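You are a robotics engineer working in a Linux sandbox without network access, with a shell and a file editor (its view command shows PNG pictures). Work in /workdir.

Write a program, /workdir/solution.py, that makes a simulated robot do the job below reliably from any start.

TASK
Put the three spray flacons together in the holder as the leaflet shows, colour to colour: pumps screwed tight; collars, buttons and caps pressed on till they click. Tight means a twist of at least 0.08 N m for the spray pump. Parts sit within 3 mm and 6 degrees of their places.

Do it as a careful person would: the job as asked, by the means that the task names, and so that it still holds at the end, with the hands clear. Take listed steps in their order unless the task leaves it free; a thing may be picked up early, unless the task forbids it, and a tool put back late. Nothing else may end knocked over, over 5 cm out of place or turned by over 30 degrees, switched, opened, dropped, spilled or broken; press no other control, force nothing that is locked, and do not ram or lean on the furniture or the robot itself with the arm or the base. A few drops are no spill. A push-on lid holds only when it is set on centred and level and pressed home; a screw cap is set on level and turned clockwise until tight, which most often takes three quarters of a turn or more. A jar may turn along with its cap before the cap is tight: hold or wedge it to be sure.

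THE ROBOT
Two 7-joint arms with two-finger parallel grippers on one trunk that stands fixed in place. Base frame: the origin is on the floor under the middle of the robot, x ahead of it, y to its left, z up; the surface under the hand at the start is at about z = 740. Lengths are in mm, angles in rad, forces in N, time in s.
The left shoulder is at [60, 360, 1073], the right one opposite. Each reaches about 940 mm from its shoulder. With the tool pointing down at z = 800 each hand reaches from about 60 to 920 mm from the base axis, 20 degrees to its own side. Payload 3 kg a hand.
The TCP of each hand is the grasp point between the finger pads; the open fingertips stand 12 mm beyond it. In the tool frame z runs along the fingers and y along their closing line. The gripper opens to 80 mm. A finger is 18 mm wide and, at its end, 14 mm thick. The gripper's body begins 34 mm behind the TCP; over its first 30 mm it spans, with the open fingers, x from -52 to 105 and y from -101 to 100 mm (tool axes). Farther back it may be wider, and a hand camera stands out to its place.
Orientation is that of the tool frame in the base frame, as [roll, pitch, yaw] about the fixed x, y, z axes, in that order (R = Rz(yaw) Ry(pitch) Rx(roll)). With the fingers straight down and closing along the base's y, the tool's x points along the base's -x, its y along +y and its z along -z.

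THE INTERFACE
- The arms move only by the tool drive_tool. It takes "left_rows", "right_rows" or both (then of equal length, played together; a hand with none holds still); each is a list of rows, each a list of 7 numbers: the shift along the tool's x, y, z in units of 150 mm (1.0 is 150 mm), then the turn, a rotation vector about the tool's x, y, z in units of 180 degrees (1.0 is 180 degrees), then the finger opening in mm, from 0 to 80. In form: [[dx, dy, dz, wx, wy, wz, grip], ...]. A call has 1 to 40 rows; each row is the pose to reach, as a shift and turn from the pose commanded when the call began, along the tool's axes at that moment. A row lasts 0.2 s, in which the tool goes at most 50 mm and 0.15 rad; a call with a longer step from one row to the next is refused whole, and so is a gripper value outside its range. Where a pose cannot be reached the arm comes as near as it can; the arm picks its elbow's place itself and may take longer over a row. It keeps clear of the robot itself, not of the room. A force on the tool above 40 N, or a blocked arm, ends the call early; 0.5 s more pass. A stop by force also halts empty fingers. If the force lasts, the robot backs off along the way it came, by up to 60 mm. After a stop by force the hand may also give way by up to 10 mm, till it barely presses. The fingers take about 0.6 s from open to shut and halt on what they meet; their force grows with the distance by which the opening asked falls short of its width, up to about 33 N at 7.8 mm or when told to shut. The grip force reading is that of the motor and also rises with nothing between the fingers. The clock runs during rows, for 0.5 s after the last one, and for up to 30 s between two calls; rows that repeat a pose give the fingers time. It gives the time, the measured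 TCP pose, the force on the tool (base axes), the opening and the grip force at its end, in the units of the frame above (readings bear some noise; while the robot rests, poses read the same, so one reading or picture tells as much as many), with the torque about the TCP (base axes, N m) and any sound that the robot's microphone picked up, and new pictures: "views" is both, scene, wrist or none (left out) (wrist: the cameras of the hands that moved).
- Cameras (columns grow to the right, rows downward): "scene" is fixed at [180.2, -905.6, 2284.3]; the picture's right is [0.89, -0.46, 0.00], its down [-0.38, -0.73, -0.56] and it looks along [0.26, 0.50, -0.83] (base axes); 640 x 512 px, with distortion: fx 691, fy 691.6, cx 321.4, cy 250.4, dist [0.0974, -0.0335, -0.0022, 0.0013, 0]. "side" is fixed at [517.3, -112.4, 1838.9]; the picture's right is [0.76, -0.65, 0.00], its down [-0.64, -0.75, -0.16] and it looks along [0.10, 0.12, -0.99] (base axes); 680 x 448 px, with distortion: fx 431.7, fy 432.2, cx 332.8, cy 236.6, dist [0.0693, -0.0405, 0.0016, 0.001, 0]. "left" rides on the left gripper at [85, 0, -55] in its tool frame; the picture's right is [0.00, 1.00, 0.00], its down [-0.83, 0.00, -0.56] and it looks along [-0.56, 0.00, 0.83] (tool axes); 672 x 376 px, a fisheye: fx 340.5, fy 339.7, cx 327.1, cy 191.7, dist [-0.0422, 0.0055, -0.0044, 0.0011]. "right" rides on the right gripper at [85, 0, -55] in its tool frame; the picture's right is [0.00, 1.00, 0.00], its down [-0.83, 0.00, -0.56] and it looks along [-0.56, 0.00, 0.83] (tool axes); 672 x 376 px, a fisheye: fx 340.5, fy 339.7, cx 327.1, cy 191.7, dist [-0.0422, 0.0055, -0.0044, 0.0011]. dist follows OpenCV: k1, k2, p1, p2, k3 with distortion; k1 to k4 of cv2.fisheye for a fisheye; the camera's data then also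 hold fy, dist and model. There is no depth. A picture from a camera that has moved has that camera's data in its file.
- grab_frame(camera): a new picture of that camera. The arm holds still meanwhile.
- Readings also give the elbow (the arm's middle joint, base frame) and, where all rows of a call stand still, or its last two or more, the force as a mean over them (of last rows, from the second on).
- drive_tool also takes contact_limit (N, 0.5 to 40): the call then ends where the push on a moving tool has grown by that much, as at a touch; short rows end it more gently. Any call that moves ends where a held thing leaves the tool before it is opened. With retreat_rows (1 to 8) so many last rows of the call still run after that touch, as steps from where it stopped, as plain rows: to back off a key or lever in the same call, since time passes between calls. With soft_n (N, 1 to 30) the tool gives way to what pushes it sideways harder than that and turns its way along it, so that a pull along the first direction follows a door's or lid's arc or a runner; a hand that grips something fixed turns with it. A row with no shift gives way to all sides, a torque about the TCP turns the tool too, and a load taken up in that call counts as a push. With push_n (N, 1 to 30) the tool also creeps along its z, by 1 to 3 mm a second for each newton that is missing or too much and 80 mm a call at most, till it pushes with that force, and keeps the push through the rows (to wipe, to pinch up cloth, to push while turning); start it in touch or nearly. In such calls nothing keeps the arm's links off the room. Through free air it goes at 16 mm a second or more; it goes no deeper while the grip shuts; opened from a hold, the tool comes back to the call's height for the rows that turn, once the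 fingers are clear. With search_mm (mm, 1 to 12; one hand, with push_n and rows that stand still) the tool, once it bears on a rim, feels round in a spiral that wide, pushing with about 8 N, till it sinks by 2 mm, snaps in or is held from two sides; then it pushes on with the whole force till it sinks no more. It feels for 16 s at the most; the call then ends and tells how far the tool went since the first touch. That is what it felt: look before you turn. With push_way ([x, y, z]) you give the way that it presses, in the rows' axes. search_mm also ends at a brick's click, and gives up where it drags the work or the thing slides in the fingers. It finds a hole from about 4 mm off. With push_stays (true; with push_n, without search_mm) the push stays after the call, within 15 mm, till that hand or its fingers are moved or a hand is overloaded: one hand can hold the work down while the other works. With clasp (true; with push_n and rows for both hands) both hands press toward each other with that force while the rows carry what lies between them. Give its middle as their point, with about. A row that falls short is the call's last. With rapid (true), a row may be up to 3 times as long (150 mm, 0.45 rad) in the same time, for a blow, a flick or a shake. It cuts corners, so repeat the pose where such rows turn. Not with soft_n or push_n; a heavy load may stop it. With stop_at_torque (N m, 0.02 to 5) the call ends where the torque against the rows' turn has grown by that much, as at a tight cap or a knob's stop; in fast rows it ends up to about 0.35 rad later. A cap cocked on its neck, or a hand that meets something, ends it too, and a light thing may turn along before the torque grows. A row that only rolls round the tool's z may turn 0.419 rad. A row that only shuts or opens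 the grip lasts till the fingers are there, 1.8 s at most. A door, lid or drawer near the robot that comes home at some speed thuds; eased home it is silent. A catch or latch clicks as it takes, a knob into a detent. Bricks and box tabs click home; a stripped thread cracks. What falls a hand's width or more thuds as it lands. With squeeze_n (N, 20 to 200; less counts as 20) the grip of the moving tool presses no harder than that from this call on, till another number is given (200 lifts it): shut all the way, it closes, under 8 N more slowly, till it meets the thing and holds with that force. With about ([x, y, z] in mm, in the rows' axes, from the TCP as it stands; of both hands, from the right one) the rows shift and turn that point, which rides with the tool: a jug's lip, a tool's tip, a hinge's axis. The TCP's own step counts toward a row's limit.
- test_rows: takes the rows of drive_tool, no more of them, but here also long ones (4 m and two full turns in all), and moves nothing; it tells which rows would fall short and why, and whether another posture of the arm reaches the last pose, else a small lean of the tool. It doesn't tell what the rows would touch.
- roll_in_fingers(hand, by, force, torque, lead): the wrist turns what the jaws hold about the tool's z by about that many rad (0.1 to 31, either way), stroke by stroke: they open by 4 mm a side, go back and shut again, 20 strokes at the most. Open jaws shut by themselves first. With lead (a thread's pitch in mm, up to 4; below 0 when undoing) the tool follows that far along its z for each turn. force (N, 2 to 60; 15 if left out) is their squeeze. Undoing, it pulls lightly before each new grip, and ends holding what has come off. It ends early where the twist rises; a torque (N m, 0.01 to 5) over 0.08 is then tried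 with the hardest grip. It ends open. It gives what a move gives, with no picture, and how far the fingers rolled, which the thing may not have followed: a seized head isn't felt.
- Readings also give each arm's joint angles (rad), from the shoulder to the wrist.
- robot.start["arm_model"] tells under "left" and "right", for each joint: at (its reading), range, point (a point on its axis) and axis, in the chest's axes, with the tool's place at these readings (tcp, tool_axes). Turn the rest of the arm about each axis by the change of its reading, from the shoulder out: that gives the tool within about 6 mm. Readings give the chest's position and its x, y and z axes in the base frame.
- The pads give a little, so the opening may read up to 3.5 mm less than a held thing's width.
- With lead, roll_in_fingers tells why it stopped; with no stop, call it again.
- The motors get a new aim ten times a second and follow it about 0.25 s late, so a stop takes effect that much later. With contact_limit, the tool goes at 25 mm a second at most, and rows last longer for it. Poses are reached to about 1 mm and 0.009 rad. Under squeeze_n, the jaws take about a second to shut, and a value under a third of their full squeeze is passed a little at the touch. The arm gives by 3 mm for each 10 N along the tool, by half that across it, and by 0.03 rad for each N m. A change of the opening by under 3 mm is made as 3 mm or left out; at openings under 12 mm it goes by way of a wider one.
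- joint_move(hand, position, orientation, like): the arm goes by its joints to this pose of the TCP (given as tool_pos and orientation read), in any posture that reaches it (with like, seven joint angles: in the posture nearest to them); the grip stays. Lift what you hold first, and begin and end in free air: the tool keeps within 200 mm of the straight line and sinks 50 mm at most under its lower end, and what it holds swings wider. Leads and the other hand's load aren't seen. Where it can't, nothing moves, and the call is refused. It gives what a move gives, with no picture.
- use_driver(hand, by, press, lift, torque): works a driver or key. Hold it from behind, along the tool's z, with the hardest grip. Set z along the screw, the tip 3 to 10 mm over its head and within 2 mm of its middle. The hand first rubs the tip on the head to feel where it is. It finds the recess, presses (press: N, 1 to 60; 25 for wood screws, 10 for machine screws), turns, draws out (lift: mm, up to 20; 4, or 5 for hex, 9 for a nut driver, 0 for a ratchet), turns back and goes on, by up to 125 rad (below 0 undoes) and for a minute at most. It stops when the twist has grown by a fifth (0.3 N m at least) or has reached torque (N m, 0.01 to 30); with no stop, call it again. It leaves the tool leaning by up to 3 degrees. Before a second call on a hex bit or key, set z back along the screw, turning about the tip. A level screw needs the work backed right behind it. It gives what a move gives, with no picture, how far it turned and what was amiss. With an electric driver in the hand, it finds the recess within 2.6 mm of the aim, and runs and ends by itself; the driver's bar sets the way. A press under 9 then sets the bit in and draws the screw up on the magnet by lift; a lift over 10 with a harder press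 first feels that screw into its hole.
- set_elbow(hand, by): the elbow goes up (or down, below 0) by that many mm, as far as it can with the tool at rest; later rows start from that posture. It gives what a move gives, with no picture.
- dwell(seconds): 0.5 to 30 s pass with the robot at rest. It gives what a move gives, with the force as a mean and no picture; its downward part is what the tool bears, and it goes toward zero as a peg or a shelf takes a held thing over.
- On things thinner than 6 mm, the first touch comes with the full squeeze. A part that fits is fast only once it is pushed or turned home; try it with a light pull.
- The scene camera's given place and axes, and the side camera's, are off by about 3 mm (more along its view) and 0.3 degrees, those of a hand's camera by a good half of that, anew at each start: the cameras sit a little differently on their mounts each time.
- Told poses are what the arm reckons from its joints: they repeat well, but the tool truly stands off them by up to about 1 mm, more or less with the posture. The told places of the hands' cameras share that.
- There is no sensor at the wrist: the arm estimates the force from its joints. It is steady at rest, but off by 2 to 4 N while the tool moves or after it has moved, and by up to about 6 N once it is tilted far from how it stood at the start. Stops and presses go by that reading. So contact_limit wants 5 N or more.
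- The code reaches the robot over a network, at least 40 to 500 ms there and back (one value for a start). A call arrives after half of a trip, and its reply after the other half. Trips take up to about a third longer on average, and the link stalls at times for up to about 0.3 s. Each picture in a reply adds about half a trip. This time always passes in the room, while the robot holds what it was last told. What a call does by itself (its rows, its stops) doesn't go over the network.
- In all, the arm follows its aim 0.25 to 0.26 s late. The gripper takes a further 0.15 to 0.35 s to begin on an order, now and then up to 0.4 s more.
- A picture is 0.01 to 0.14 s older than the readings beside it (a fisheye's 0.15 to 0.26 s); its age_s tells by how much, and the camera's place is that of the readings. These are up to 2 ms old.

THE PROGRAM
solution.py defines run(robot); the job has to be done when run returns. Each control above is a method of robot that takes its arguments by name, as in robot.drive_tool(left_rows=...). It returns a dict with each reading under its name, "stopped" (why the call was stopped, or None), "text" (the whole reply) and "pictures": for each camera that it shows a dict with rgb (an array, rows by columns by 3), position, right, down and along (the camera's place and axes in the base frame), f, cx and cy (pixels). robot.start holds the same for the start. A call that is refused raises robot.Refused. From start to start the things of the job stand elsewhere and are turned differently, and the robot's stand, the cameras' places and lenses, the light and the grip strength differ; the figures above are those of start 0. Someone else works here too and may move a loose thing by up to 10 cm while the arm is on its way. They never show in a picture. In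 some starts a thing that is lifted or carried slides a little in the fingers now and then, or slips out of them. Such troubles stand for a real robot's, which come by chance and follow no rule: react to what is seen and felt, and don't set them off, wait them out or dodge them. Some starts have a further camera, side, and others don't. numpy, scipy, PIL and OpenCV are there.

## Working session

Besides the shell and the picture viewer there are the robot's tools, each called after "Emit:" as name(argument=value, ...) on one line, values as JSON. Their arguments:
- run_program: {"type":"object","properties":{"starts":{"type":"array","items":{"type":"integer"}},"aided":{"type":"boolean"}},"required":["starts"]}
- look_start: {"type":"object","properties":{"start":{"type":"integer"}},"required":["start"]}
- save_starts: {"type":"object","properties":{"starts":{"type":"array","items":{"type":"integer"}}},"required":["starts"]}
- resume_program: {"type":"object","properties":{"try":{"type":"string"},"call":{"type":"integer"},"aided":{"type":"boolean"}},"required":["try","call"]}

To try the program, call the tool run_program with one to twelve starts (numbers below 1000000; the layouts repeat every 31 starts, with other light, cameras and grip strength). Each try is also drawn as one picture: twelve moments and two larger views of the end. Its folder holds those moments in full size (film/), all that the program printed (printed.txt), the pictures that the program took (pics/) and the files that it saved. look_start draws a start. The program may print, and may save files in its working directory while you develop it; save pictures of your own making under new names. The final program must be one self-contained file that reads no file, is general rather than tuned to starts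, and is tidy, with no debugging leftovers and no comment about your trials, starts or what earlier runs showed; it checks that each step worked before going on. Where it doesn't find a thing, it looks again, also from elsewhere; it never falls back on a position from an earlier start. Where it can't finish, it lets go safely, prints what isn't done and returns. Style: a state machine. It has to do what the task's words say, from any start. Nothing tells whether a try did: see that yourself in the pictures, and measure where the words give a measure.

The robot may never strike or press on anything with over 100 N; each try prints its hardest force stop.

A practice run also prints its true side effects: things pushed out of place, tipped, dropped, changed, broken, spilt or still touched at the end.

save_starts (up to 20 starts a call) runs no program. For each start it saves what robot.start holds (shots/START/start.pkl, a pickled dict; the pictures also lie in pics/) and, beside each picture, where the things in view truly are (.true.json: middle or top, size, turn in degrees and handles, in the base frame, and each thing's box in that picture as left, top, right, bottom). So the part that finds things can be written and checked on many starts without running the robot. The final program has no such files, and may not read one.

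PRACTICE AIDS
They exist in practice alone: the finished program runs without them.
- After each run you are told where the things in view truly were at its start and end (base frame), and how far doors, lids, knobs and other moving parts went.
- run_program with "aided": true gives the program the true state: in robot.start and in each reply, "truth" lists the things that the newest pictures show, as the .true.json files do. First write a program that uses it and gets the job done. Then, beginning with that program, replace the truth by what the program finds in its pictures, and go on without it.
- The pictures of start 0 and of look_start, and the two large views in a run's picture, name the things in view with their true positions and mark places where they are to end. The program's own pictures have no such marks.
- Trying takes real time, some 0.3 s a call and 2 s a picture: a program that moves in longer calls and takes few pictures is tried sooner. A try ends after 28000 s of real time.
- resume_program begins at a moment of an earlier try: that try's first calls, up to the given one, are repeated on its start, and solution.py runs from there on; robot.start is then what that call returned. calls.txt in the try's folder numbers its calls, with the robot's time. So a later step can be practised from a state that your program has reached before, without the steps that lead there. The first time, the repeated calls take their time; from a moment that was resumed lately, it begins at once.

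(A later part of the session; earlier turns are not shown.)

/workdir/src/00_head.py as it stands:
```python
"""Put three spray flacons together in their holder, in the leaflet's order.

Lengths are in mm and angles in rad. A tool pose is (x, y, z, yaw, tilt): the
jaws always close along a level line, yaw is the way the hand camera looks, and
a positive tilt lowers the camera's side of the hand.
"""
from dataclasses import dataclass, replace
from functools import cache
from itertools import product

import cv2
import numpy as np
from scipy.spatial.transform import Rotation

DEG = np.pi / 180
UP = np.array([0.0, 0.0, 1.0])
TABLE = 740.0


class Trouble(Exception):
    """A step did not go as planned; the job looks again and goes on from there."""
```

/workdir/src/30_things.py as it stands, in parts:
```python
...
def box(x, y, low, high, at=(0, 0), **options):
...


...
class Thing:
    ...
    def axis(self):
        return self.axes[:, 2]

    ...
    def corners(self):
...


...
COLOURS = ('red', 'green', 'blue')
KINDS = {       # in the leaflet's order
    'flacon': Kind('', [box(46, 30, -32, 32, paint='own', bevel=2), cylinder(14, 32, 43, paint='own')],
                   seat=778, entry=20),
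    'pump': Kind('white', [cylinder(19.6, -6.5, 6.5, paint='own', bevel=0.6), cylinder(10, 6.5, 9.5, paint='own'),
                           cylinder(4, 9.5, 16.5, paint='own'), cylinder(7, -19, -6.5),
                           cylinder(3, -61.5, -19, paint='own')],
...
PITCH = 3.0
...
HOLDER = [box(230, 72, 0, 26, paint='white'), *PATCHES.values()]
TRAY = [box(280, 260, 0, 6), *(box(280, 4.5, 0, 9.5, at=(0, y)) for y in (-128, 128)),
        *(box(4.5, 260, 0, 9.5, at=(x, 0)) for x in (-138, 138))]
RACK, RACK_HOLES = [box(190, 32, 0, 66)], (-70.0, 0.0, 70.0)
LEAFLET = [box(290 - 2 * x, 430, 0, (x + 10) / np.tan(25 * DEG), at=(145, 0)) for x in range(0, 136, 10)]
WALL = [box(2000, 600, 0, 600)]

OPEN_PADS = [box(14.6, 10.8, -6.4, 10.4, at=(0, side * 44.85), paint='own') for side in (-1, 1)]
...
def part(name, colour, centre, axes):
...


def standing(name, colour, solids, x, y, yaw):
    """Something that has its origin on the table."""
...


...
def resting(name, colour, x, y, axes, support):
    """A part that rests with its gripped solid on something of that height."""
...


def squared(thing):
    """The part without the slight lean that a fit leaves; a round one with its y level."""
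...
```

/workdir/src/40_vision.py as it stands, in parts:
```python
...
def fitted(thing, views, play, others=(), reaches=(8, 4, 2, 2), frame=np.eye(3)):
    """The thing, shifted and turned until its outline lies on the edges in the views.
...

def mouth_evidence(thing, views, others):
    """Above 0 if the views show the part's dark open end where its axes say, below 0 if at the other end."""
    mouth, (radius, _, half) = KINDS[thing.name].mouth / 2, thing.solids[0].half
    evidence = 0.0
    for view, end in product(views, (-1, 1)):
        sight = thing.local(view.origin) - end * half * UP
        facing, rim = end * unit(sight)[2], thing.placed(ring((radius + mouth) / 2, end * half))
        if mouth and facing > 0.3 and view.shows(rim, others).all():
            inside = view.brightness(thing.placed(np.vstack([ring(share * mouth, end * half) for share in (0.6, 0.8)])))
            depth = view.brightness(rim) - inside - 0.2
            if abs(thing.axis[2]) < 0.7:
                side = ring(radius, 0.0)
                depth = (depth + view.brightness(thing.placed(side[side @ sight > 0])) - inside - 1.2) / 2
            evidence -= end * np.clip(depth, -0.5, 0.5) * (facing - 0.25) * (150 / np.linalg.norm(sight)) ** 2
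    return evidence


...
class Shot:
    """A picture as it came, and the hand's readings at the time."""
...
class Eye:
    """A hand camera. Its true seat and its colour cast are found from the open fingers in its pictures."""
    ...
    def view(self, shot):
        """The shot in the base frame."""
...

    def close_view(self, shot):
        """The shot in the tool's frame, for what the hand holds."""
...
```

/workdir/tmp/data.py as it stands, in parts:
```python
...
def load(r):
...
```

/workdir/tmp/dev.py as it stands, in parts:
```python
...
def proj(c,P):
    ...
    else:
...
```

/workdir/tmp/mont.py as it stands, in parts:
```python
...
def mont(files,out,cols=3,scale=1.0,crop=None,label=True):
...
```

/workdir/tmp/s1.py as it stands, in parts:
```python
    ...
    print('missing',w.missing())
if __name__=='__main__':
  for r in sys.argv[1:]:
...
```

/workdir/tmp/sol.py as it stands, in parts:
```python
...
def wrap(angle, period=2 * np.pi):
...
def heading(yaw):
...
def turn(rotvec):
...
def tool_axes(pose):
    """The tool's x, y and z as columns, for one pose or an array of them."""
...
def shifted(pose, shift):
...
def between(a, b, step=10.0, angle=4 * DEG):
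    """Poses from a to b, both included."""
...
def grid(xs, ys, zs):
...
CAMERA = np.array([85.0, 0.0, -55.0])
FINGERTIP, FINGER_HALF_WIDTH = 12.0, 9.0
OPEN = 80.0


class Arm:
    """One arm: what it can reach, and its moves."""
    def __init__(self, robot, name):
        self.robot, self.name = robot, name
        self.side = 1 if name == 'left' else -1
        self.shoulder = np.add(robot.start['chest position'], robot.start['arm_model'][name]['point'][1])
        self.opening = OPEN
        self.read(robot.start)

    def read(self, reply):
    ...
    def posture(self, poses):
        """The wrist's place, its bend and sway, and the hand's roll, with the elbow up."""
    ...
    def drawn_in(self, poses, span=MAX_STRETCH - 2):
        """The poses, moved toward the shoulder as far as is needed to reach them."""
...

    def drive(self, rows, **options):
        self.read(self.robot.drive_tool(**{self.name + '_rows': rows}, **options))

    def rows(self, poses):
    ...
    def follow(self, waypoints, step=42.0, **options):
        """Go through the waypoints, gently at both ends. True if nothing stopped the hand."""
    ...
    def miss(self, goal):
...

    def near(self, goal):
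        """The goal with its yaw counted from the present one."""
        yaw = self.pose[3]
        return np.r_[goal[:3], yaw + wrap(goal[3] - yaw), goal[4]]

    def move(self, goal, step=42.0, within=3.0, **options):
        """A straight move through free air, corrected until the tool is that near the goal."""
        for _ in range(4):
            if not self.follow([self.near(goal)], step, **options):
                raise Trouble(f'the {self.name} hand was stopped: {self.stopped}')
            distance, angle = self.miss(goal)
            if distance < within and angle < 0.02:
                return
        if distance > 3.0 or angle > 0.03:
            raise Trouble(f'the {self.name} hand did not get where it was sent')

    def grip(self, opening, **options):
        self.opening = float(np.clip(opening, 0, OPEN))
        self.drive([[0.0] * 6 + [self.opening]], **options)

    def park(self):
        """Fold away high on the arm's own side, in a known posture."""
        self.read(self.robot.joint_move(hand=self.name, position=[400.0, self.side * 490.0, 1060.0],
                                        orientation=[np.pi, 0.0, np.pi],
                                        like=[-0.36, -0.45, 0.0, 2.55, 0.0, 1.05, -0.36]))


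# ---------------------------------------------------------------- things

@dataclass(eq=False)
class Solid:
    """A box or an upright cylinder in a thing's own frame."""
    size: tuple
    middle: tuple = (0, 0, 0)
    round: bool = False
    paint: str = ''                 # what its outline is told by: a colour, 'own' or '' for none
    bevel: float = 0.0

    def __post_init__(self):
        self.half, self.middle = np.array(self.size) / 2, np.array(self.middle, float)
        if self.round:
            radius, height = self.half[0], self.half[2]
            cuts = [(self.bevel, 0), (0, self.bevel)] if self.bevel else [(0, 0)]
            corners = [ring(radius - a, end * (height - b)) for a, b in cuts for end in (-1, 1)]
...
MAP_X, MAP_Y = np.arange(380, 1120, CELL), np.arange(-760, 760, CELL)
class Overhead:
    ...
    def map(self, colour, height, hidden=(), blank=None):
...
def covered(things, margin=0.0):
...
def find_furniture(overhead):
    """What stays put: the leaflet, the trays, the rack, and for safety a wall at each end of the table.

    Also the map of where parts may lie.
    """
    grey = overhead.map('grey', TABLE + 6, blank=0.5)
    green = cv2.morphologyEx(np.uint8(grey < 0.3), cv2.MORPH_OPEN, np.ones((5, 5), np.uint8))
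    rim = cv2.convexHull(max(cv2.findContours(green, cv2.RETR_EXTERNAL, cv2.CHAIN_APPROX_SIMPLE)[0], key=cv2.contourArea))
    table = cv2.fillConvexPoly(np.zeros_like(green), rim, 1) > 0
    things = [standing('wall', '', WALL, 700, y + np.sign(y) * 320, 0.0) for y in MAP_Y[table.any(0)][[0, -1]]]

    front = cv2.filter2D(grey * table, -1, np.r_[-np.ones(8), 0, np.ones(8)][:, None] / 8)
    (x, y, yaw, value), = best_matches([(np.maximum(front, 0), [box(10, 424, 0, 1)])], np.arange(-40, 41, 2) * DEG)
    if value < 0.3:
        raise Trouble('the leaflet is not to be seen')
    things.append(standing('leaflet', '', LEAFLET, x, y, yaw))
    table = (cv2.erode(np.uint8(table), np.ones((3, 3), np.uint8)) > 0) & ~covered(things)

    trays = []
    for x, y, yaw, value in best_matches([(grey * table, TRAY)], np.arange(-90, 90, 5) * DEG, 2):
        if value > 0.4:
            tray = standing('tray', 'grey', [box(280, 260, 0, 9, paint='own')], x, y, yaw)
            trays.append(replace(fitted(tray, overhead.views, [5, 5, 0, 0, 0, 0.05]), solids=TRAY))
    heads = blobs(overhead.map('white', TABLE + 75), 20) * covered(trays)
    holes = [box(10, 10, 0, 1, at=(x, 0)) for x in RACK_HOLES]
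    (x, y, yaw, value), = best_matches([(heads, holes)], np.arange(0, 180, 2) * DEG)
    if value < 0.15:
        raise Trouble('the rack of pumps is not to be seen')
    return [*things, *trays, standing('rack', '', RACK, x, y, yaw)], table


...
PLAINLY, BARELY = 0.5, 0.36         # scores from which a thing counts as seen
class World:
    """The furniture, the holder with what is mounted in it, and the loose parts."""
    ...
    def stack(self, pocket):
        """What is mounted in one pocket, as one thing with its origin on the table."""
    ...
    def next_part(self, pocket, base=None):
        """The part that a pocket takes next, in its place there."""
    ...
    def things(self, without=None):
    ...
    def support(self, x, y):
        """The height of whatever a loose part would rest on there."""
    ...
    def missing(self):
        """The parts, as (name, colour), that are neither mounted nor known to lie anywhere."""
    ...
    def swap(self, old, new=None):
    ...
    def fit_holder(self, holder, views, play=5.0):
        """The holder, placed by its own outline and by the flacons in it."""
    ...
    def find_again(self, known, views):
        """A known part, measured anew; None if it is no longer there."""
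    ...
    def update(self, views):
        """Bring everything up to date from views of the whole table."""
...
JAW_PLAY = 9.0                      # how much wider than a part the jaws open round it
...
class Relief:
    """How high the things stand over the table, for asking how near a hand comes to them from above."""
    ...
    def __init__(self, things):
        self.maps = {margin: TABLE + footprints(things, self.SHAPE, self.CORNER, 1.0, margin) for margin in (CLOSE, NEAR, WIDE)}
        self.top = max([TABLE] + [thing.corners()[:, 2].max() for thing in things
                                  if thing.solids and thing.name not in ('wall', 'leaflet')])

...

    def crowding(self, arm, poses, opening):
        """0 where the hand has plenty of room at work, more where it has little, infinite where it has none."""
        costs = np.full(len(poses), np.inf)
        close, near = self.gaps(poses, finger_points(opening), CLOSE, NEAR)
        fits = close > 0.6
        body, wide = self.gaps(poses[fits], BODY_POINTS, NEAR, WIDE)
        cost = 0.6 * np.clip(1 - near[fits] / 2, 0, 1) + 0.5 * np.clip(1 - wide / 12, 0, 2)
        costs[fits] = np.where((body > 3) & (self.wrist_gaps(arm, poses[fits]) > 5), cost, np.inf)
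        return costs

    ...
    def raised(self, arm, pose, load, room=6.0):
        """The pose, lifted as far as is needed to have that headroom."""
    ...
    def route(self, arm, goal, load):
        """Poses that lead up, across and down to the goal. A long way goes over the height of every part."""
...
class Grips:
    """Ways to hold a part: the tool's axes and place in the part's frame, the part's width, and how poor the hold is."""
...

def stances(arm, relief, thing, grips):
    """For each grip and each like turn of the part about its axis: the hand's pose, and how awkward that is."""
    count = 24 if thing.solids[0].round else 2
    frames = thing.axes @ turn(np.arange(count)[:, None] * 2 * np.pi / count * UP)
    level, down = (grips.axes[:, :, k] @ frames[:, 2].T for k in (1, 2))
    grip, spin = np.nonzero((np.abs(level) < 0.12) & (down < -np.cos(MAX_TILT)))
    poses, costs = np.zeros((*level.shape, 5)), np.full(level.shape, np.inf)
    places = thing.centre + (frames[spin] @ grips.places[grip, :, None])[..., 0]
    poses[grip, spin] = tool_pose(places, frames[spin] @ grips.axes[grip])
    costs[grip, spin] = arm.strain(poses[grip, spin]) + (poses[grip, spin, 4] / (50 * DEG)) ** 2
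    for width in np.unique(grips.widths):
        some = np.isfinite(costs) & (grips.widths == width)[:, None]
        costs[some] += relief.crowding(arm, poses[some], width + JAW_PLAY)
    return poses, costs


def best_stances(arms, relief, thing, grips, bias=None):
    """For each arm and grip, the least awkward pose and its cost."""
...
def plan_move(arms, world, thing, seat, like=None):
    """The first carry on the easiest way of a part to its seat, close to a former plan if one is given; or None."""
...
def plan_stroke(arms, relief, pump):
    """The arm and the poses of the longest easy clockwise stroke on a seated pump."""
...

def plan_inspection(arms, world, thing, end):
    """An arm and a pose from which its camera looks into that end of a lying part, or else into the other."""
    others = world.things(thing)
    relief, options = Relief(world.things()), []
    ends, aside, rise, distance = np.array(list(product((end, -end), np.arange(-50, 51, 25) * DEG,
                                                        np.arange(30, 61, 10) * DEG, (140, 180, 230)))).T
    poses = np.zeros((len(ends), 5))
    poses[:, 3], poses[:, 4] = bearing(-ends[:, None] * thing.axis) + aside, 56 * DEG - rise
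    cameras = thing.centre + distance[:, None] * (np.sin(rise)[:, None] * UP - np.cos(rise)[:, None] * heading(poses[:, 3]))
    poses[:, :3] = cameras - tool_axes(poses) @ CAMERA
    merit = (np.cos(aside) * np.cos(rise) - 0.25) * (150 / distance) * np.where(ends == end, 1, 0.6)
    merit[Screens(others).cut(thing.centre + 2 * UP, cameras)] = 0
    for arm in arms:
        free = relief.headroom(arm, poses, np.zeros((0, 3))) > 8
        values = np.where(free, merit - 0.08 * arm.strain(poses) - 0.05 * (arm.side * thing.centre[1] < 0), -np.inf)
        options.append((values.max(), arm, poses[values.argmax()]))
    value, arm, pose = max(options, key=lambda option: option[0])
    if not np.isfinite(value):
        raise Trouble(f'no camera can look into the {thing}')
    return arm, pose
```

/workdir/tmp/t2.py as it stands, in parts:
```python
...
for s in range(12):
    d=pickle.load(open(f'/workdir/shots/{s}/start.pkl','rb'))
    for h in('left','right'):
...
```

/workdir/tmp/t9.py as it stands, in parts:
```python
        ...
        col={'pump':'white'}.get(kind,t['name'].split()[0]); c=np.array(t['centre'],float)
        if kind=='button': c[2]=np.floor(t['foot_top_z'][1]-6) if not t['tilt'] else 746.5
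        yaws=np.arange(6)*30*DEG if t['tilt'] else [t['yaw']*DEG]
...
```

```bash
cd /workdir/tmp && cat > t16.py <<'E'
import numpy as np,cv2,dev
from mont import mont
ims=[]
for s in (9,1,5,19,24,28,11,8,7,26,3,14):
    c=dev.load(f'shots/{s}','000_scene'); im=c['rgb'][:,:,::-1].copy()
    for y,col in((-600,(0,0,255)),(600,(0,0,255))):
        q=dev.proj(c,np.array([[400,y,740.],[1100,y,740]])); cv2.line(im,tuple(q[0].astype(int)),tuple(q[1].astype(int)),col,1)
    cv2.putText(im,str(s),(5,25),0,1,(0,0,255),2); ims.append(im)
mont(ims,'a.png',4,.62)
E
python t16.py
```

```text
(no output)
```

View /workdir/tmp/a.png

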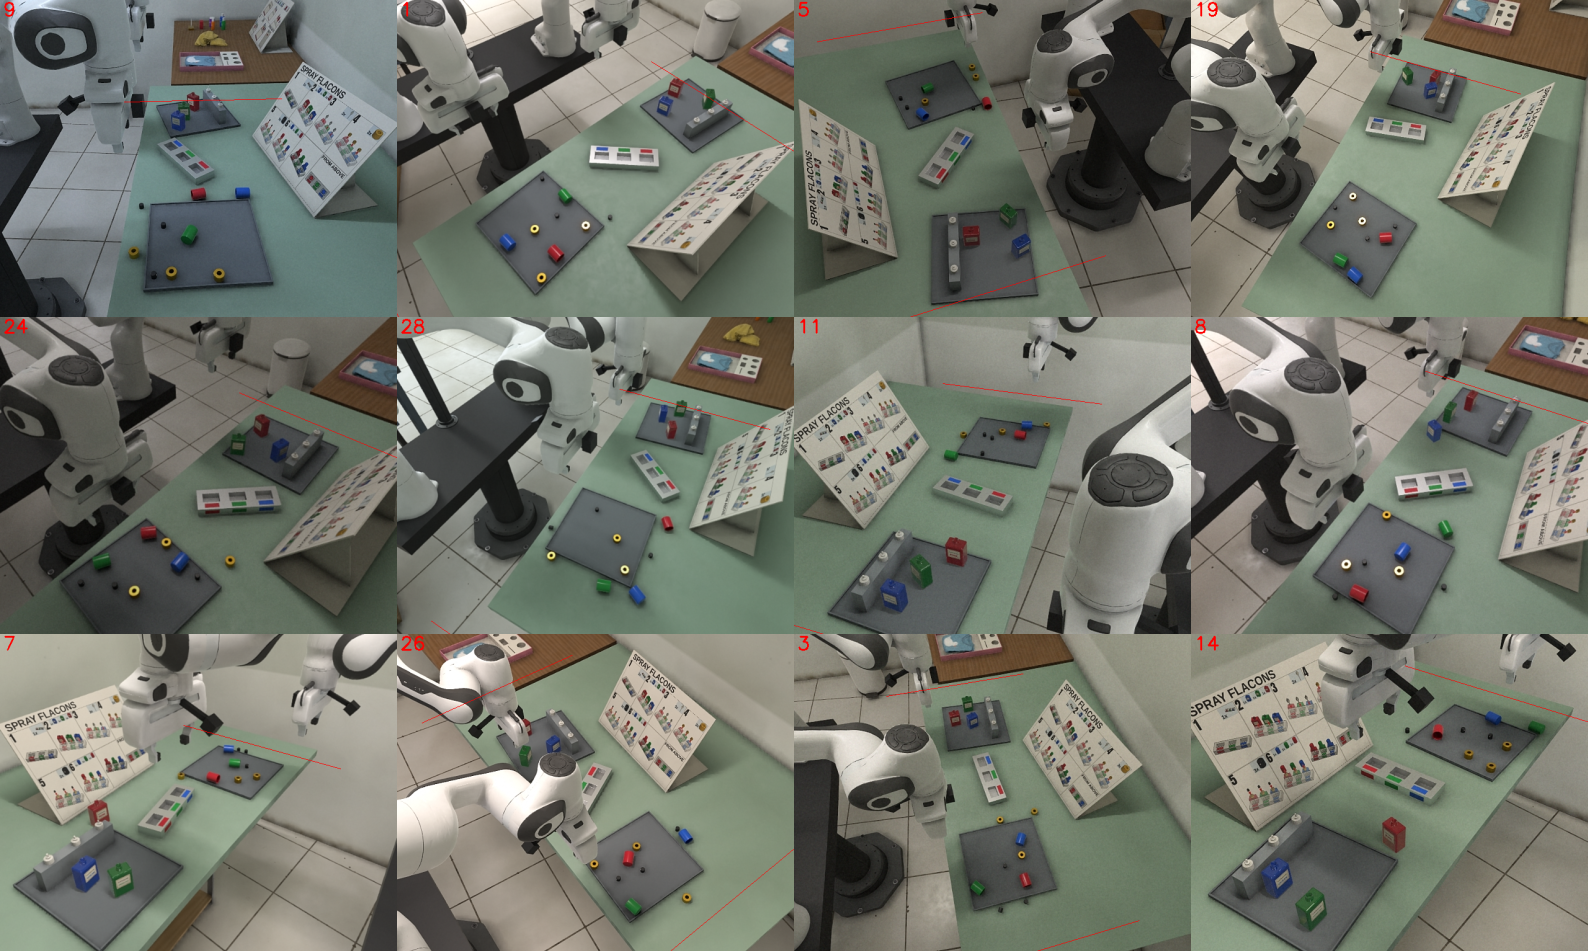

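```bash
cd /workdir && python - <<'E'
p='src/30_things.py'; s=open(p).read()
s=s.replace("WALL = [box(2000, 600, 0, 600)]\n",""); open(p,'w').write(s)
p='src/50_survey.py'; s=open(p).read()
s=s.replace('''    """What stays put: the leaflet, the trays, the rack, and for safety a wall at each end of the table.

    Also the map of where parts may lie.
    """''','''    """What stays put (the leaflet, the trays and, last, the rack), and a map of where parts may lie."""''')
s=s.replace("    things = [standing('wall', '', WALL, 700, y + np.sign(y) * 320, 0.0) for y in MAP_Y[table.any(0)][[0, -1]]]\n","")
s=s.replace("    things.append(standing('leaflet', '', LEAFLET, x, y, yaw))\n","    leaflet = standing('leaflet', '', LEAFLET, x, y, yaw)\n").replace("~covered(things)","~covered([leaflet])").replace("[*things, *trays,","[leaflet, *trays,")
open(p,'w').write(s)
p='src/60_planning.py'; s=open(p).read()
s=s.replace('''        self.top = max([TABLE] + [thing.corners()[:, 2].max() for thing in things
                                  if thing.solids and thing.name not in ('wall', 'leaflet')])''','''        self.top = max(thing.corners()[:, 2].max() for thing in things if thing.solids and thing.name != 'leaflet')''')
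open(p,'w').write(s)
p='src/20_arm.py'; s=open(p).read()
a=s.index("    def near(self, goal)")
s=s[:a]+'''    def move(self, goal, step=42.0, within=3.0, **options):
        """A straight move, corrected until the tool is that near the goal. True if nothing stopped the hand."""
        for _ in range(4):
            yaw = self.pose[3]
            if not self.follow([np.r_[goal[:3], yaw + wrap(goal[3] - yaw), goal[4]]], step, **options):
                return False
            distance, angle = self.miss(goal)
            if distance < within and angle < within / 60:
                break
        if distance > 3.0 or angle > 0.05:
            raise Trouble(f'the {self.name} hand did not get where it was sent')
        return True

    def grip(self, opening, **options):
        self.opening = float(np.clip(opening, 0, OPEN))
        self.drive([[0.0] * 6 + [self.opening]], **options)

    def push(self, force, rows=10, **options):
        """Bear straight down with that force."""
        self.drive([[0.0] * 6 + [self.opening]] * rows, push_n=force, push_way=(-UP @ self.axes).tolist(), **options)

    def rise(self, height):
        """Straight up, drawing in where the arm is too short for that."""
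        if self.place[2] < height - 3:
            return self.follow(self.drawn_in(between(self.pose, shifted(self.pose, (height - self.place[2]) * UP))[1:]))

    def park(self):
        """Fold away high on the arm's own side, in a known posture."""
        if not self.parked:
            self.rise(PARK[2] - 60)
            self.read(self.robot.joint_move(hand=self.name, position=(PARK * [1, self.side, 1]).tolist(),
                                            orientation=[np.pi, 0.0, np.pi], like=PARK_JOINTS))
            self.parked = not self.stopped

    def shot(self, load=()):
        picture = self.robot.grab_frame(camera=self.name)['pictures'][self.name]
        return Shot(picture, self.place, self.axes, self.width, load)
'''
s=s.replace("OPEN = 80.0\n","OPEN = 80.0\nPARK, PARK_JOINTS = np.array([400.0, 490.0, 1060.0]), [-0.36, -0.45, 0.0, 2.55, 0.0, 1.05, -0.36]\n")
s=s.replace("        self.opening = OPEN\n","        self.opening, self.parked, self.eye = OPEN, False, None\n")
s=s.replace("    def drive(self, rows, **options):\n","    def drive(self, rows, **options):\n        self.parked = False\n")
s=s.replace("FINGERTIP, FINGER_HALF_WIDTH = 12.0, 9.0\n","")
open(p,'w').write(s)
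E
cat > src/70_job.py <<'E'
# ---------------------------------------------------------------- the job

SURVEYS = (     # places of the left hand, mirrored for the right, and the tilt in degrees
    ((520, 430, 1030, -5), (720, 430, 1030, -15), (720, 130, 1030, -15), (520, 130, 1030, -5)),
    ((540, 280, 980, 0), (620, 30, 980, -5), (770, 260, 990, -10), (680, 520, 990, -10)))
TOUCH = 8.0                         # the force at which a feeling move ends
PUMP_SQUEEZE, FULL_SQUEEZE = 28.0, 200.0
SURE = 0.08                         # the evidence from which a part's open end counts as known
MAX_TROUBLES = 25


class Job:
    """The state machine: each state is a method that does one step, checks it, and returns the next state."""

    def __init__(self, robot):
        self.robot = robot
        self.arms = [Arm(robot, 'left'), Arm(robot, 'right')]
        self.arm = self.arms[0]
        self.world = World()
        self.pocket = None          # the pocket, and
        self.thing = None           # the loose part, that the present step is about
        self.move = None
        self.held = None            # the part in the hand, in the tool's frame
        self.tries = Counter()
        self.abandoned = set()

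    def run(self):
        state = self.survey
        while state:
            try:
                state = state()
            except (Trouble, self.robot.Refused) as trouble:
                print(f'Trouble: {trouble}.')
                state = self.recover if self.again('anything', MAX_TROUBLES) else self.finish

    def again(self, what, limit):
        """Count a try at something; True while it has not been tried too often."""
        self.tries[what] += 1
        return self.tries[what] <= limit

    # ------------------------------------------------------------ moving and looking

    def use(self, arm):
        """Work with this arm, the other out of its way."""
        for other in self.arms:
            if other is not arm:
                other.park()
        if abs(arm.joints[2]) > 0.7:
            arm.park()
        self.arm = arm
        return arm

    def carried(self):
        """The held part in the base frame."""
        arm = self.arm
        return replace(self.held, centre=arm.place + arm.axes @ self.held.centre, axes=arm.axes @ self.held.axes)

    def load(self):
        return self.held.corners()[::4] if self.held else np.zeros((0, 3))

    def go(self, goal, within=3.0):
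        """Take the hand over everything else to a pose in free air."""
        arm = self.arm
        arrived = arm.follow(Relief(self.world.things()).route(arm, goal, self.load()))
        if not arrived or arm.miss(goal)[0] > within and not arm.move(goal, within=within):
            raise Trouble(f'the {arm.name} hand was stopped ({arm.stopped})')

    def hover(self, pose, within=3.0):
        """Go to just above a working pose."""
        self.go(Relief(self.world.things()).raised(self.arm, pose, self.load()), within)

    def look(self, pose):
        """Two shots of the place of a working pose, from above and behind it, one from either side."""
        arm, relief, shots = self.arm, Relief(self.world.things()), []
        _, across, along = tool_axes(pose).T
        for side in (-1, 1):
            spot = shifted(pose, 32 * side * across - 35 * along + 30 * UP)
            self.go(arm.drawn_in(relief.raised(arm, arm.drawn_in(spot), self.load(), 12.0)))
            shots.append(arm.shot([self.carried()] if self.held else []))
        return shots

    def measure(self, pose):
        """Look at the present part from near a working pose, and note where it is now."""
        views = [self.arm.eye.view(shot) for shot in self.look(pose)]
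        self.note(self.world.find_again(self.thing, views))
        return views

    def note(self, found):
        known, self.thing = self.thing, found
        self.world.swap(known, found)
        if not found:
            raise Trouble(f'the {known} is not where it was')

    def release(self):
        """Let go of the held part and lift the hand clear of it."""
        arm, thing = self.arm, squared(self.carried())
        arm.grip(arm.width + JAW_PLAY + 1)
        self.thing, self.held = thing, None
        self.world.swap(None, thing)
        self.lift()

    def lift(self):
        self.arm.rise(Relief(self.world.things()).raised(self.arm, self.arm.pose, self.load(), 10.0)[2])

    def check_hold(self):
        """Trouble if the held part has left the jaws."""
        if self.arm.width < min(self.held.solids[0].size) - 4.5:
            lost, self.held = self.held, None
            raise Trouble(f'the {lost} is not between the fingers')

    def offset(self, thing, seat):
        """How far a part stands aside from its seat and above it, and by what angle it leans."""
        shift = thing.centre - seat.centre
        return np.linalg.norm(shift[:2]), shift[2], np.arccos(np.clip(thing.axis[2], -1, 1))

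    def perched(self, thing, seat):
        """Whether the part sits squarely on its seat, home or not."""
        aside, above, lean = self.offset(thing, seat)
        return aside < 3.5 and above < KINDS[thing.name].perch + 3.5 and lean < 0.2

    # ------------------------------------------------------------ states

    def survey(self):
        """Look over the whole table, and again from elsewhere if something is not found."""
        views = []
        for poses in SURVEYS:
            for arm in sorted(self.arms, key=lambda arm: arm.parked):
                self.use(arm).grip(OPEN)
                arm.park()
                shots = []
                for x, y, z, tilt in poses:
                    if not arm.move(np.array([x, arm.side * y, z, 0, tilt * DEG])):
                        raise Trouble(f'the {arm.name} hand was stopped ({arm.stopped})')
                    shots.append(arm.shot())
                arm.eye = arm.eye or Eye(shots)
                views += map(arm.eye.view, shots)
            try:
                self.world.update(views)
                if not self.world.missing():
                    break
            except Trouble:
                if poses is SURVEYS[-1]:
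                    raise
        return self.choose

    def choose(self):
        """Pick the next step in the leaflet's order, and the part for it."""
        world = self.world
        todo = [pocket for pocket in COLOURS if len(world.mounted[pocket]) < len(KINDS) and pocket not in self.abandoned]
        if not todo:
            return self.finish
        self.pocket = min(todo, key=lambda pocket: (len(world.mounted[pocket]), self.tries[world.next_part(pocket).name, pocket] // 3,
                                                    -world.pocket(pocket)[0]))
        seat = world.next_part(self.pocket)
        parts = [thing for thing in world.loose if (thing.name, thing.colour) == (seat.name, seat.colour)]
        if not self.again((seat.name, self.pocket), 14):
            self.abandoned.add(self.pocket)
            return self.choose
        if not parts:
            if not self.again(('search', self.pocket), 2):
                self.abandoned.add(self.pocket)
            raise Trouble(f'no {seat} is to be seen')
        self.thing = min(parts, key=lambda thing: (np.linalg.norm(thing.centre - seat.centre) > 20, thing.axis[2] < 0.9,
                                                   self.tries[thing], -thing.centre[2] // 30, thing.centre[0]))
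        if self.perched(self.thing, seat):
            return self.tighten if seat.name == 'pump' else self.check
        if KINDS[seat.name].mouth and abs(self.thing.axis[2]) < 0.7 and self.thing.certainty < SURE:
            return self.inspect
        self.move = plan_move(self.arms, world, self.thing, seat)
        if not self.move:
            self.tries[self.thing] += 1
            self.tries[seat.name, self.pocket] += 2
            return self.choose
        return self.approach

    def inspect(self):
        """Look into the ends of a lying part until it is clear which one is open."""
        for end in (-1, 1, -1):
            arm, pose = plan_inspection(self.arms, self.world, self.thing, end)
            self.use(arm).grip(OPEN)
            self.go(pose)
            self.note(self.world.find_again(self.thing, [arm.eye.view(arm.shot())]))
            if self.thing.certainty > SURE or abs(self.thing.axis[2]) > 0.7:
                break
        self.thing.certainty = max(self.thing.certainty, SURE)
        return self.choose

    def approach(self):
        """Measure the part from close by, and plan the carry again with that."""
        before = self.move
        self.use(before.arm).grip(OPEN)
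        self.measure(before.pick)
        self.move = plan_move(self.arms, self.world, self.thing, self.world.next_part(self.pocket), before)
        if not self.move or self.thing.axis @ before.thing.axis < 0.7:
            return self.choose
        alike = self.move.arm is before.arm and np.abs(wrap(self.move.pick[3:] - before.pick[3:])).max() < 40 * DEG
        return self.pick if alike else self.approach if self.again(('approach', self.pocket), 12) else self.choose

    def pick(self):
        move, arm, thing = self.move, self.arm, self.thing
        arm.grip(move.width + JAW_PLAY)
        self.hover(move.pick, within=0.5)
        arm.move(move.pick, step=5, within=0.5, contact_limit=TOUCH)
        if arm.miss(move.pick)[0] > 2.0:
            raise Trouble(f'the fingers met something on their way to the {thing}')
        arm.grip(0, squeeze_n=PUMP_SQUEEZE if thing.name == 'pump' else FULL_SQUEEZE)
        self.world.swap(thing)
        self.held = replace(thing, centre=(thing.centre - arm.place) @ arm.axes * [1, 0, 1], axes=arm.axes.T @ thing.axes)
        self.check_hold()
        if arm.width > move.width + 2:
            raise Trouble(f'the fingers did not close on the {thing} as they should')
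        arm.follow([shifted(arm.pose, 8 * UP)], step=8)
        self.lift()
        self.check_hold()
        return self.aim if move.final else self.set_down

    def placing(self, goal):
        """The pose that brings the held part to a goal, close to the planned one."""
        held, arm = self.held, self.arm
        grip = Grips(held.axes.T[None], (-held.centre @ held.axes)[None], np.array([arm.width + 1]), np.zeros(1))
        poses, costs = (values[0] for values in stances(arm, Relief(self.world.things()), goal, grip, slack=1.5))
        costs = costs + (wrap(poses[:, 3] - self.move.place[3]) / (25 * DEG)) ** 2
        if not np.isfinite(costs.min()):
            raise Trouble(f'the {held} cannot be put in place as it is held')
        return poses[costs.argmin()]

    def set_down(self):
        """Put the part on a free spot, from where it can be taken in a better way."""
        self.hover(self.move.place)
        self.arm.move(shifted(self.move.place, -2 * UP), step=5, contact_limit=5)
        self.check_hold()
        self.release()
        return self.choose

    def aim(self):
        """Measure both the held part and its seat, with the hand close to where it will work."""
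        world, arm = self.world, self.arm
        shots = self.look(self.move.place)
        self.check_hold()
        views = [arm.eye.view(shot) for shot in shots]
        holder = world.fit_holder(world.holder, views, 3.0)
        if holder.score < BARELY:
            raise Trouble('the holder is not where it was')
        world.holder, base = holder, None
        if world.mounted[self.pocket]:
            base = fitted(world.stack(self.pocket), views, [1, 1, 0.5, 0, 0, 0.02], [holder], (4, 2, 2))
            if base.score < BARELY:
                raise Trouble(f'the {self.pocket} flacon does not look as it should')
        self.held = measured_in_hand(self.held, [arm.eye.close_view(shot) for shot in shots])
        self.move.goal = world.next_part(self.pocket, base)
        self.move.place = self.placing(self.move.goal)
        return self.mount

    def mount(self):
        """Lower the part on to its seat, and press it home if it clicks on."""
        arm, kind, place = self.arm, KINDS[self.held.name], self.move.place
        self.hover(place, within=1.0)
        if arm.move(shifted(place, (kind.entry + 3) * UP), step=5, within=0.25, contact_limit=TOUCH):
            arm.move(shifted(place, (kind.perch - 1.5) * UP), step=2.5, contact_limit=TOUCH - 2)
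        self.check_hold()
        if kind.perch + 2 < arm.place[2] - place[2] < kind.entry + 2:
            arm.push(8, search_mm=3)
        if arm.place[2] - place[2] > kind.perch + 2:
            self.lift()
            if self.again(('mount', self.held.name, self.pocket), 2):
                return self.aim
            self.tries['mount', self.held.name, self.pocket] = 0
            raise Trouble(f'the {self.held} does not go on to its seat')
        if kind.push:
            arm.push(kind.push, soft_n=3)
            self.clicked = 'snap' in arm.heard
        self.release()
        return self.tighten if self.thing.name == 'pump' else self.check

    def height_on_seat(self, pose):
        """How far above its seat the present part stands, or None if it does not sit on it squarely."""
        world = self.world
        views = [self.arm.eye.view(shot) for shot in self.look(pose)]
        holder = world.fit_holder(world.holder, views, 3.0)
        if holder.score < BARELY:
            raise Trouble('the holder is not where it was')
        world.holder = holder
        self.note(world.find_again(self.thing, views))
        seat = world.next_part(self.pocket)
        return self.offset(self.thing, seat)[1] if self.perched(self.thing, seat) else None

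    def mounted(self):
        self.world.mounted[self.pocket].append(self.thing.name)
        self.world.swap(self.thing)
        print(f'The {self.thing} is home in the {self.pocket} pocket.')
        return self.choose

    def check(self):
        """See whether the part is home."""
        arm, pose = plan_push(self.arms, self.world, self.thing, self.arm)
        self.use(arm).grip(OPEN)
        height = self.height_on_seat(pose)
        if height is None:
            return self.choose
        return self.mounted() if height < 1.2 else self.push_home

    def push_home(self):
        """Press a part that is not quite home with the fingertips."""
        arm, pose = plan_push(self.arms, self.world, self.thing, self.arm)
        self.use(arm).grip(self.thing.solids[0].size[1] / 2)
        self.hover(pose, within=0.5)
        arm.move(shifted(pose, -4 * UP), step=2.5, contact_limit=TOUCH)
        arm.push(min(KINDS[self.thing.name].push + 6, 30), soft_n=3)
        self.lift()
        return self.choose

    def tighten(self):
        """Screw the pump down, stroke by stroke, until it stands on its seat and the fingers slip round it."""
        world = self.world
        arm, start, angle = plan_stroke(self.arms, Relief(world.things(self.thing)), world.next_part(self.pocket))
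        middle = start - np.eye(5)[3] * angle / 2
        self.use(arm).grip(OPEN)
        before = self.height_on_seat(middle)
        if before is None:
            return self.choose
        start[:2] = self.thing.centre[:2]
        start[2] += self.world.holder.centre[2] - TABLE
        stroke = np.linspace(shifted(start, PITCH * angle / (2 * np.pi) * UP), start - np.eye(5)[3] * angle, 13)
        opening = self.thing.solids[0].size[0] + JAW_PLAY
        arm.grip(opening)
        self.hover(stroke[0], within=0.5)
        stroke[:, 3] += np.round((arm.pose[3] - stroke[0, 3]) / (2 * np.pi)) * 2 * np.pi
        for count in range(int(np.ceil((max(before, 0) / PITCH + 0.7) * 2 * np.pi / angle))):
            if count:
                arm.follow(stroke[::-1])
            if not arm.move(stroke[0], step=5, within=0.5, contact_limit=TOUCH):
                raise Trouble('the fingers met something beside the pump')
            arm.grip(0, squeeze_n=PUMP_SQUEEZE)
            gripped = abs(arm.width - opening + JAW_PLAY) < 3.5 and arm.follow(stroke[1:])
            arm.grip(opening)
            if not gripped:
                raise Trouble('the pump could not be turned')
        self.lift()
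        arm.grip(OPEN)
        after = self.height_on_seat(stroke[6])
        return self.mounted() if after is not None and after < 0.8 else self.choose

    def put_back(self):
        """Set down what the hand still holds where it was taken from, and raise the hand."""
        if self.held:
            try:
                self.check_hold()
                self.lift()
                self.hover(self.move.pick, within=0.5)
                self.arm.move(self.move.pick, step=5, contact_limit=5)
            finally:
                if self.held:
                    self.held.certainty = 0.0
                    self.release()
        self.arm.rise(950)

    def recover(self):
        self.put_back()
        return self.survey

    def finish(self):
        """Clear the hands away and tell what is left undone."""
        for step in (self.put_back, self.arm.park, *(arm.park for arm in self.arms)):
            try:
                step()
            except (Trouble, self.robot.Refused) as trouble:
                print(f'Trouble: {trouble}.')
        undone = [f'{name} ({pocket} pocket)' for name in KINDS for pocket in COLOURS if name not in self.world.mounted[pocket]]
        print('Not done: ' + ', '.join(undone) + '.' if undone else 'All three flacons are put together.')


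def run(robot):
    Job(robot).run()
E
python - <<'E'
p='/workdir/src/60_planning.py'; s=open(p).read()
s=s.replace("def crowding(self, arm, poses, opening):","def crowding(self, arm, poses, opening, slack=0.0):").replace("fits = close > 0.6","fits = close > 0.6 - slack").replace("(body > 3) &","(body > 3 - slack) &")
s=s.replace("def stances(arm, relief, thing, grips):","def stances(arm, relief, thing, grips, slack=0.0):").replace("width + JAW_PLAY)\n    return poses","width + JAW_PLAY, slack)\n    return poses")
s=s.replace('''def plan_inspection(''','''def plan_push(arms, world, thing, at_hand):
    """An arm and a pose in which its fingertips rest on top of a part."""
    tilts = np.arange(-30, 31, 6) * DEG
    top = thing.solids[0].half[2] + 12 * np.cos(tilts) + 9 * np.abs(np.sin(tilts))
    aside = 12 * np.sin(tilts) - 9 * np.sign(tilts) * np.cos(tilts) * (np.abs(tilts) > 0.01)
    grips = Grips(tool_axes(tilts[:, None] * np.eye(5)[4]), np.c_[-aside, 0 * top, top],
                  np.full(len(tilts), thing.solids[0].size[1] / 2), (tilts / (20 * DEG)) ** 2)
    poses, costs = best_stances(arms, Relief(world.things(thing)), thing, grips)
    costs = costs + grips.costs + [[2.0 * (arm is not at_hand)] for arm in arms]
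    arm, grip = np.unravel_index(costs.argmin(), costs.shape)
    if not np.isfinite(costs.min()):
        raise Trouble(f'no hand can reach the top of the {thing}')
    return arms[arm], poses[arm, grip]


def plan_inspection(''')
open(p,'w').write(s)
p='/workdir/src/40_vision.py'; s=open(p).read()
s=s.replace('''def mouth_evidence(''','''def measured_in_hand(held, views):
    """A held part, in the tool's frame, as the hand's camera shows it. The pads let it slide and turn between them."""
    seen = fitted(held, views, [1.0, 0.3, 1.0, 0.005, 0.04, 0.005], reaches=(6, 3, 2, 2))
    if seen.score < 0.6:
        guesses = [replace(held, centre=held.centre + shift, axes=turn([0, lean, 0]) @ held.axes)
                   for shift in grid((-4, 0, 4), [0], (0, 5)) for lean in (-0.25, 0, 0.25)]
        slid = [fitted(guess, views[:1], [3, 0.3, 3, 0.005, 0.15, 0.005], reaches=(12, 6, 3, 2)) for guess in guesses]
        slid = fitted(max(slid, key=lambda thing: thing.score), views, [2, 0.3, 2, 0.005, 0.1, 0.005], reaches=(3, 2, 2))
        seen = slid if slid.score > seen.score + 0.1 else seen
    if seen.score < 0.25:
        raise Trouble(f'the {held} does not lie in the fingers as it should')
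    return seen


def mouth_evidence(''')
open(p,'w').write(s)
p='/workdir/src/00_head.py'; s=open(p).read()
s=s.replace("from dataclasses","from collections import Counter\nfrom dataclasses"); open(p,'w').write(s)
E
cat > tmp/plansim.py <<'E'
import sys,pickle,json,glob,time
sys.path.insert(0,'/workdir/tmp')
from sol import *
np.set_printoptions(precision=0,suppress=True,linewidth=200)
class R: pass
def arms_for(s):
    r=R(); r.start=pickle.load(open(f'/workdir/shots/{s}/start.pkl','rb')); return [Arm(r,'left'),Arm(r,'right')]
def world_for(s,rng):
    th={}
    for f in glob.glob(f'/workdir/shots/{s}/pics/*.true.json'):
        for t in json.load(open(f))['things']: th[(t['name'],tuple(t['centre']))]=t
    w=World(); T=list(th.values()); P=np.array([t['centre'] for t in T if 'pump' in t['name']]); yaw=[t['yaw'] for t in T if 'pump' in t['name']][0]*DEG
    c=P.mean(0); a=wrap(yaw+np.pi/2,np.pi); tc=c-75*heading(a)
    on=np.array([t['centre'] for t in T if t['name'].split()[-1] in('cap','collar','button') and t['foot_top_z'][0]>744]); off=np.array([t['centre'] for t in T if t['name'].split()[-1] in('cap','collar','button') and t['foot_top_z'][0]<744]).reshape(-1,3)
    G=grid(np.arange(660,800,3),np.arange(-420,-120,3),[0]); dd=lambda X:(np.abs(X[None,:,:2]-G[:,None,:2])-[140,130]).max(-1)
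    m=np.minimum((-dd(on)).min(1,initial=99),dd(off).min(1,initial=99)); g=G[(np.minimum(m,16)-np.hypot(G[:,0]-tc[0]+20,G[:,1]-tc[1]+600)/100).argmax()]
    w.furniture=[standing('leaflet','',LEAFLET,tc[0]+210,tc[1]-330,0.1),standing('tray','',TRAY,*tc[:2],a),standing('tray','',TRAY,*g[:2],0.),standing('rack','',RACK,*c[:2],yaw)]
    w.table=(MAP_X[:,None]>tc[0]-215)&(np.abs(MAP_Y-tc[1]+300)<630)&~covered(w.furniture[:1])
    for t in T:
        n=t['name'].split()[-1]; c=np.array(t['centre'],float); ax=turn(t['yaw']*DEG*UP)
        if n=='holder': w.holder=standing('holder','',HOLDER,*c[:2],t['yaw']*DEG); continue
        if t['tilt']: ax=turn(rng.uniform(0,7)*UP)@turn([0,np.pi/2,0])
        w.loose.append(resting(n,t['name'].split()[0] if n!='pump' else 'white',c[0],c[1],ax,806 if n=='pump' else w.support(*c[:2]) if w.holder else 746 if t['foot_top_z'][0]>744 else 740))
    return w
def at(arm,p):
    arm.place,arm.axes=p[:3].copy(),tool_axes(p); arm.joints=np.zeros(7); arm.joints[6]=arm.side*arm.posture(p)[3]
def sim(w,arms,verbose=True):
    out=[]
    for name in KINDS:
        for pocket in sorted(COLOURS,key=lambda p:-w.pocket(p)[0]):
            seat=w.next_part(pocket); parts=sorted([t for t in w.loose if (t.name,t.colour)==(seat.name,seat.colour)],key=lambda t:(t.axis[2]<.9,t.centre[0])); thing=parts[0]
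            if abs(thing.axis[2])<.7: plan_inspection(arms,w,thing,-1)
            for k in range(5):
                t0=time.time(); m=plan_move(arms,w,thing,seat)
                if not m: out.append(f'!!{name}'); print('FAIL',name,pocket,thing.centre,thing.axis*10); w.swap(thing); break
                f=lambda p:'%s %4d %3d'%(p[:3],np.degrees(wrap(p[3])),np.degrees(p[4]))
                if verbose: print('%-13s %-5s %s -> %s w%.0f cost %.1f %s %.1fs'%(thing,m.arm.name,f(m.pick),f(m.place),m.width,m.cost,'' if m.final else 'BENCH',time.time()-t0))
                w.swap(thing); rel=Relief(w.things()); ax=tool_axes(m.pick); load=((thing.corners()-m.pick[:3])@ax)[::4]; m.arm.width=m.width
                at(m.arm,rel.raised(m.arm,m.pick,load,10))
                try: rel.route(m.arm,rel.raised(m.arm,m.place,load),load)
                except Trouble as e: print('ROUTE',name,e)
                out.append('%s%s%.0f'%(name[:2] if k==0 else '>',m.arm.name[0].upper(),m.cost))
                if m.final: break
                thing=m.goal; w.swap(None,thing)
            if name=='pump':
                a,st,ang=plan_stroke(arms,Relief(w.things()),seat); out.append('(%s%d,%d)'%(a.name[0],np.degrees(ang),np.degrees(st[4])))
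            w.mounted[pocket].append(name)
    return out
if __name__=='__main__':
    if sys.argv[1]=='w':
        for k in sys.argv[2:]: sim(pickle.load(open(f'/workdir/tmp/w{k}.pkl','rb')),arms_for([6,9,25,3][int(k)]))
    else:
        for s in map(int,sys.argv[1:]):
            t=time.time(); print(s,*sim(world_for(s,np.random.default_rng(s)),arms_for(s),len(sys.argv)==2),'%.0fs'%(time.time()-t),flush=True)
E
python build.py && cd tmp && OMP_NUM_THREADS=1 python s1.py 3 >/dev/null 2>&1; OMP_NUM_THREADS=1 python plansim.py w 3
```

```text
red flacon    left  [699. 337. 803.]  -85  17 -> [775. -65. 803.]    4  18 w46 cost 2.7  0.1s
green flacon  left  [771. 409. 803.]    0  12 -> [770.  10. 803.]  -85  12 w30 cost 0.7  0.0s
blue flacon   left  [772. 305. 796.]   16   0 -> [765.  84. 796.]  -85   0 w30 cost 0.0  0.1s
white pump    left  [854. 238. 822.]  -45  24 -> [775. -65. 828.]  -10  24 w20 cost 1.0  0.7s
white pump    left  [858. 308. 821.]    0  12 -> [770.  10. 826.]  -25  12 w20 cost 0.2  0.6s
white pump    left  [862. 378. 821.]    0  12 -> [765.  84. 826.]  -25  12 w20 cost 0.2  0.6s
gold collar   right [ 773. -178.  755.]   89   0 -> [776. -62. 825.]   79   0 w24 cost 0.6  0.6s
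gold collar   right [ 811. -328.  761.]   91 -11 -> [770.  10. 825.]  154 -12 w24 cost 0.7  0.6s
gold collar   right [ 905. -179.  756.] -165 -29 -> [762.  84. 827.] -175 -29 w24 cost 5.7  2.3s
black button  right [ 745. -349.  761.]    0  -6 -> [775. -65. 845.]  139  -6 w13 cost 0.2  0.8s
FAIL button green [ 696. -474.  746.] [-6. -8. -0.]
FAIL button blue [ 781. -470.  746.] [ -0.  -0. -10.]
red cap       right [ 796. -406.  764.]   93 -41 -> [776. -68. 832.]   94  48 w30 cost 3.2  0.5s
green cap     right [ 641. -396.  764.]  -52  -1 -> [602. 145. 758.]   99   0 w30 cost 8.2 BENCH 4.2s
green cap     left  [604. 134. 758.]  -80 -47 -> [767.  10. 840.]  -10  42 w30 cost 3.7  0.5s
blue cap      right [ 815. -288.  764.]   59  30 -> [762.  86. 843.]  154 -60 w30 cost 4.5  0.5s
```

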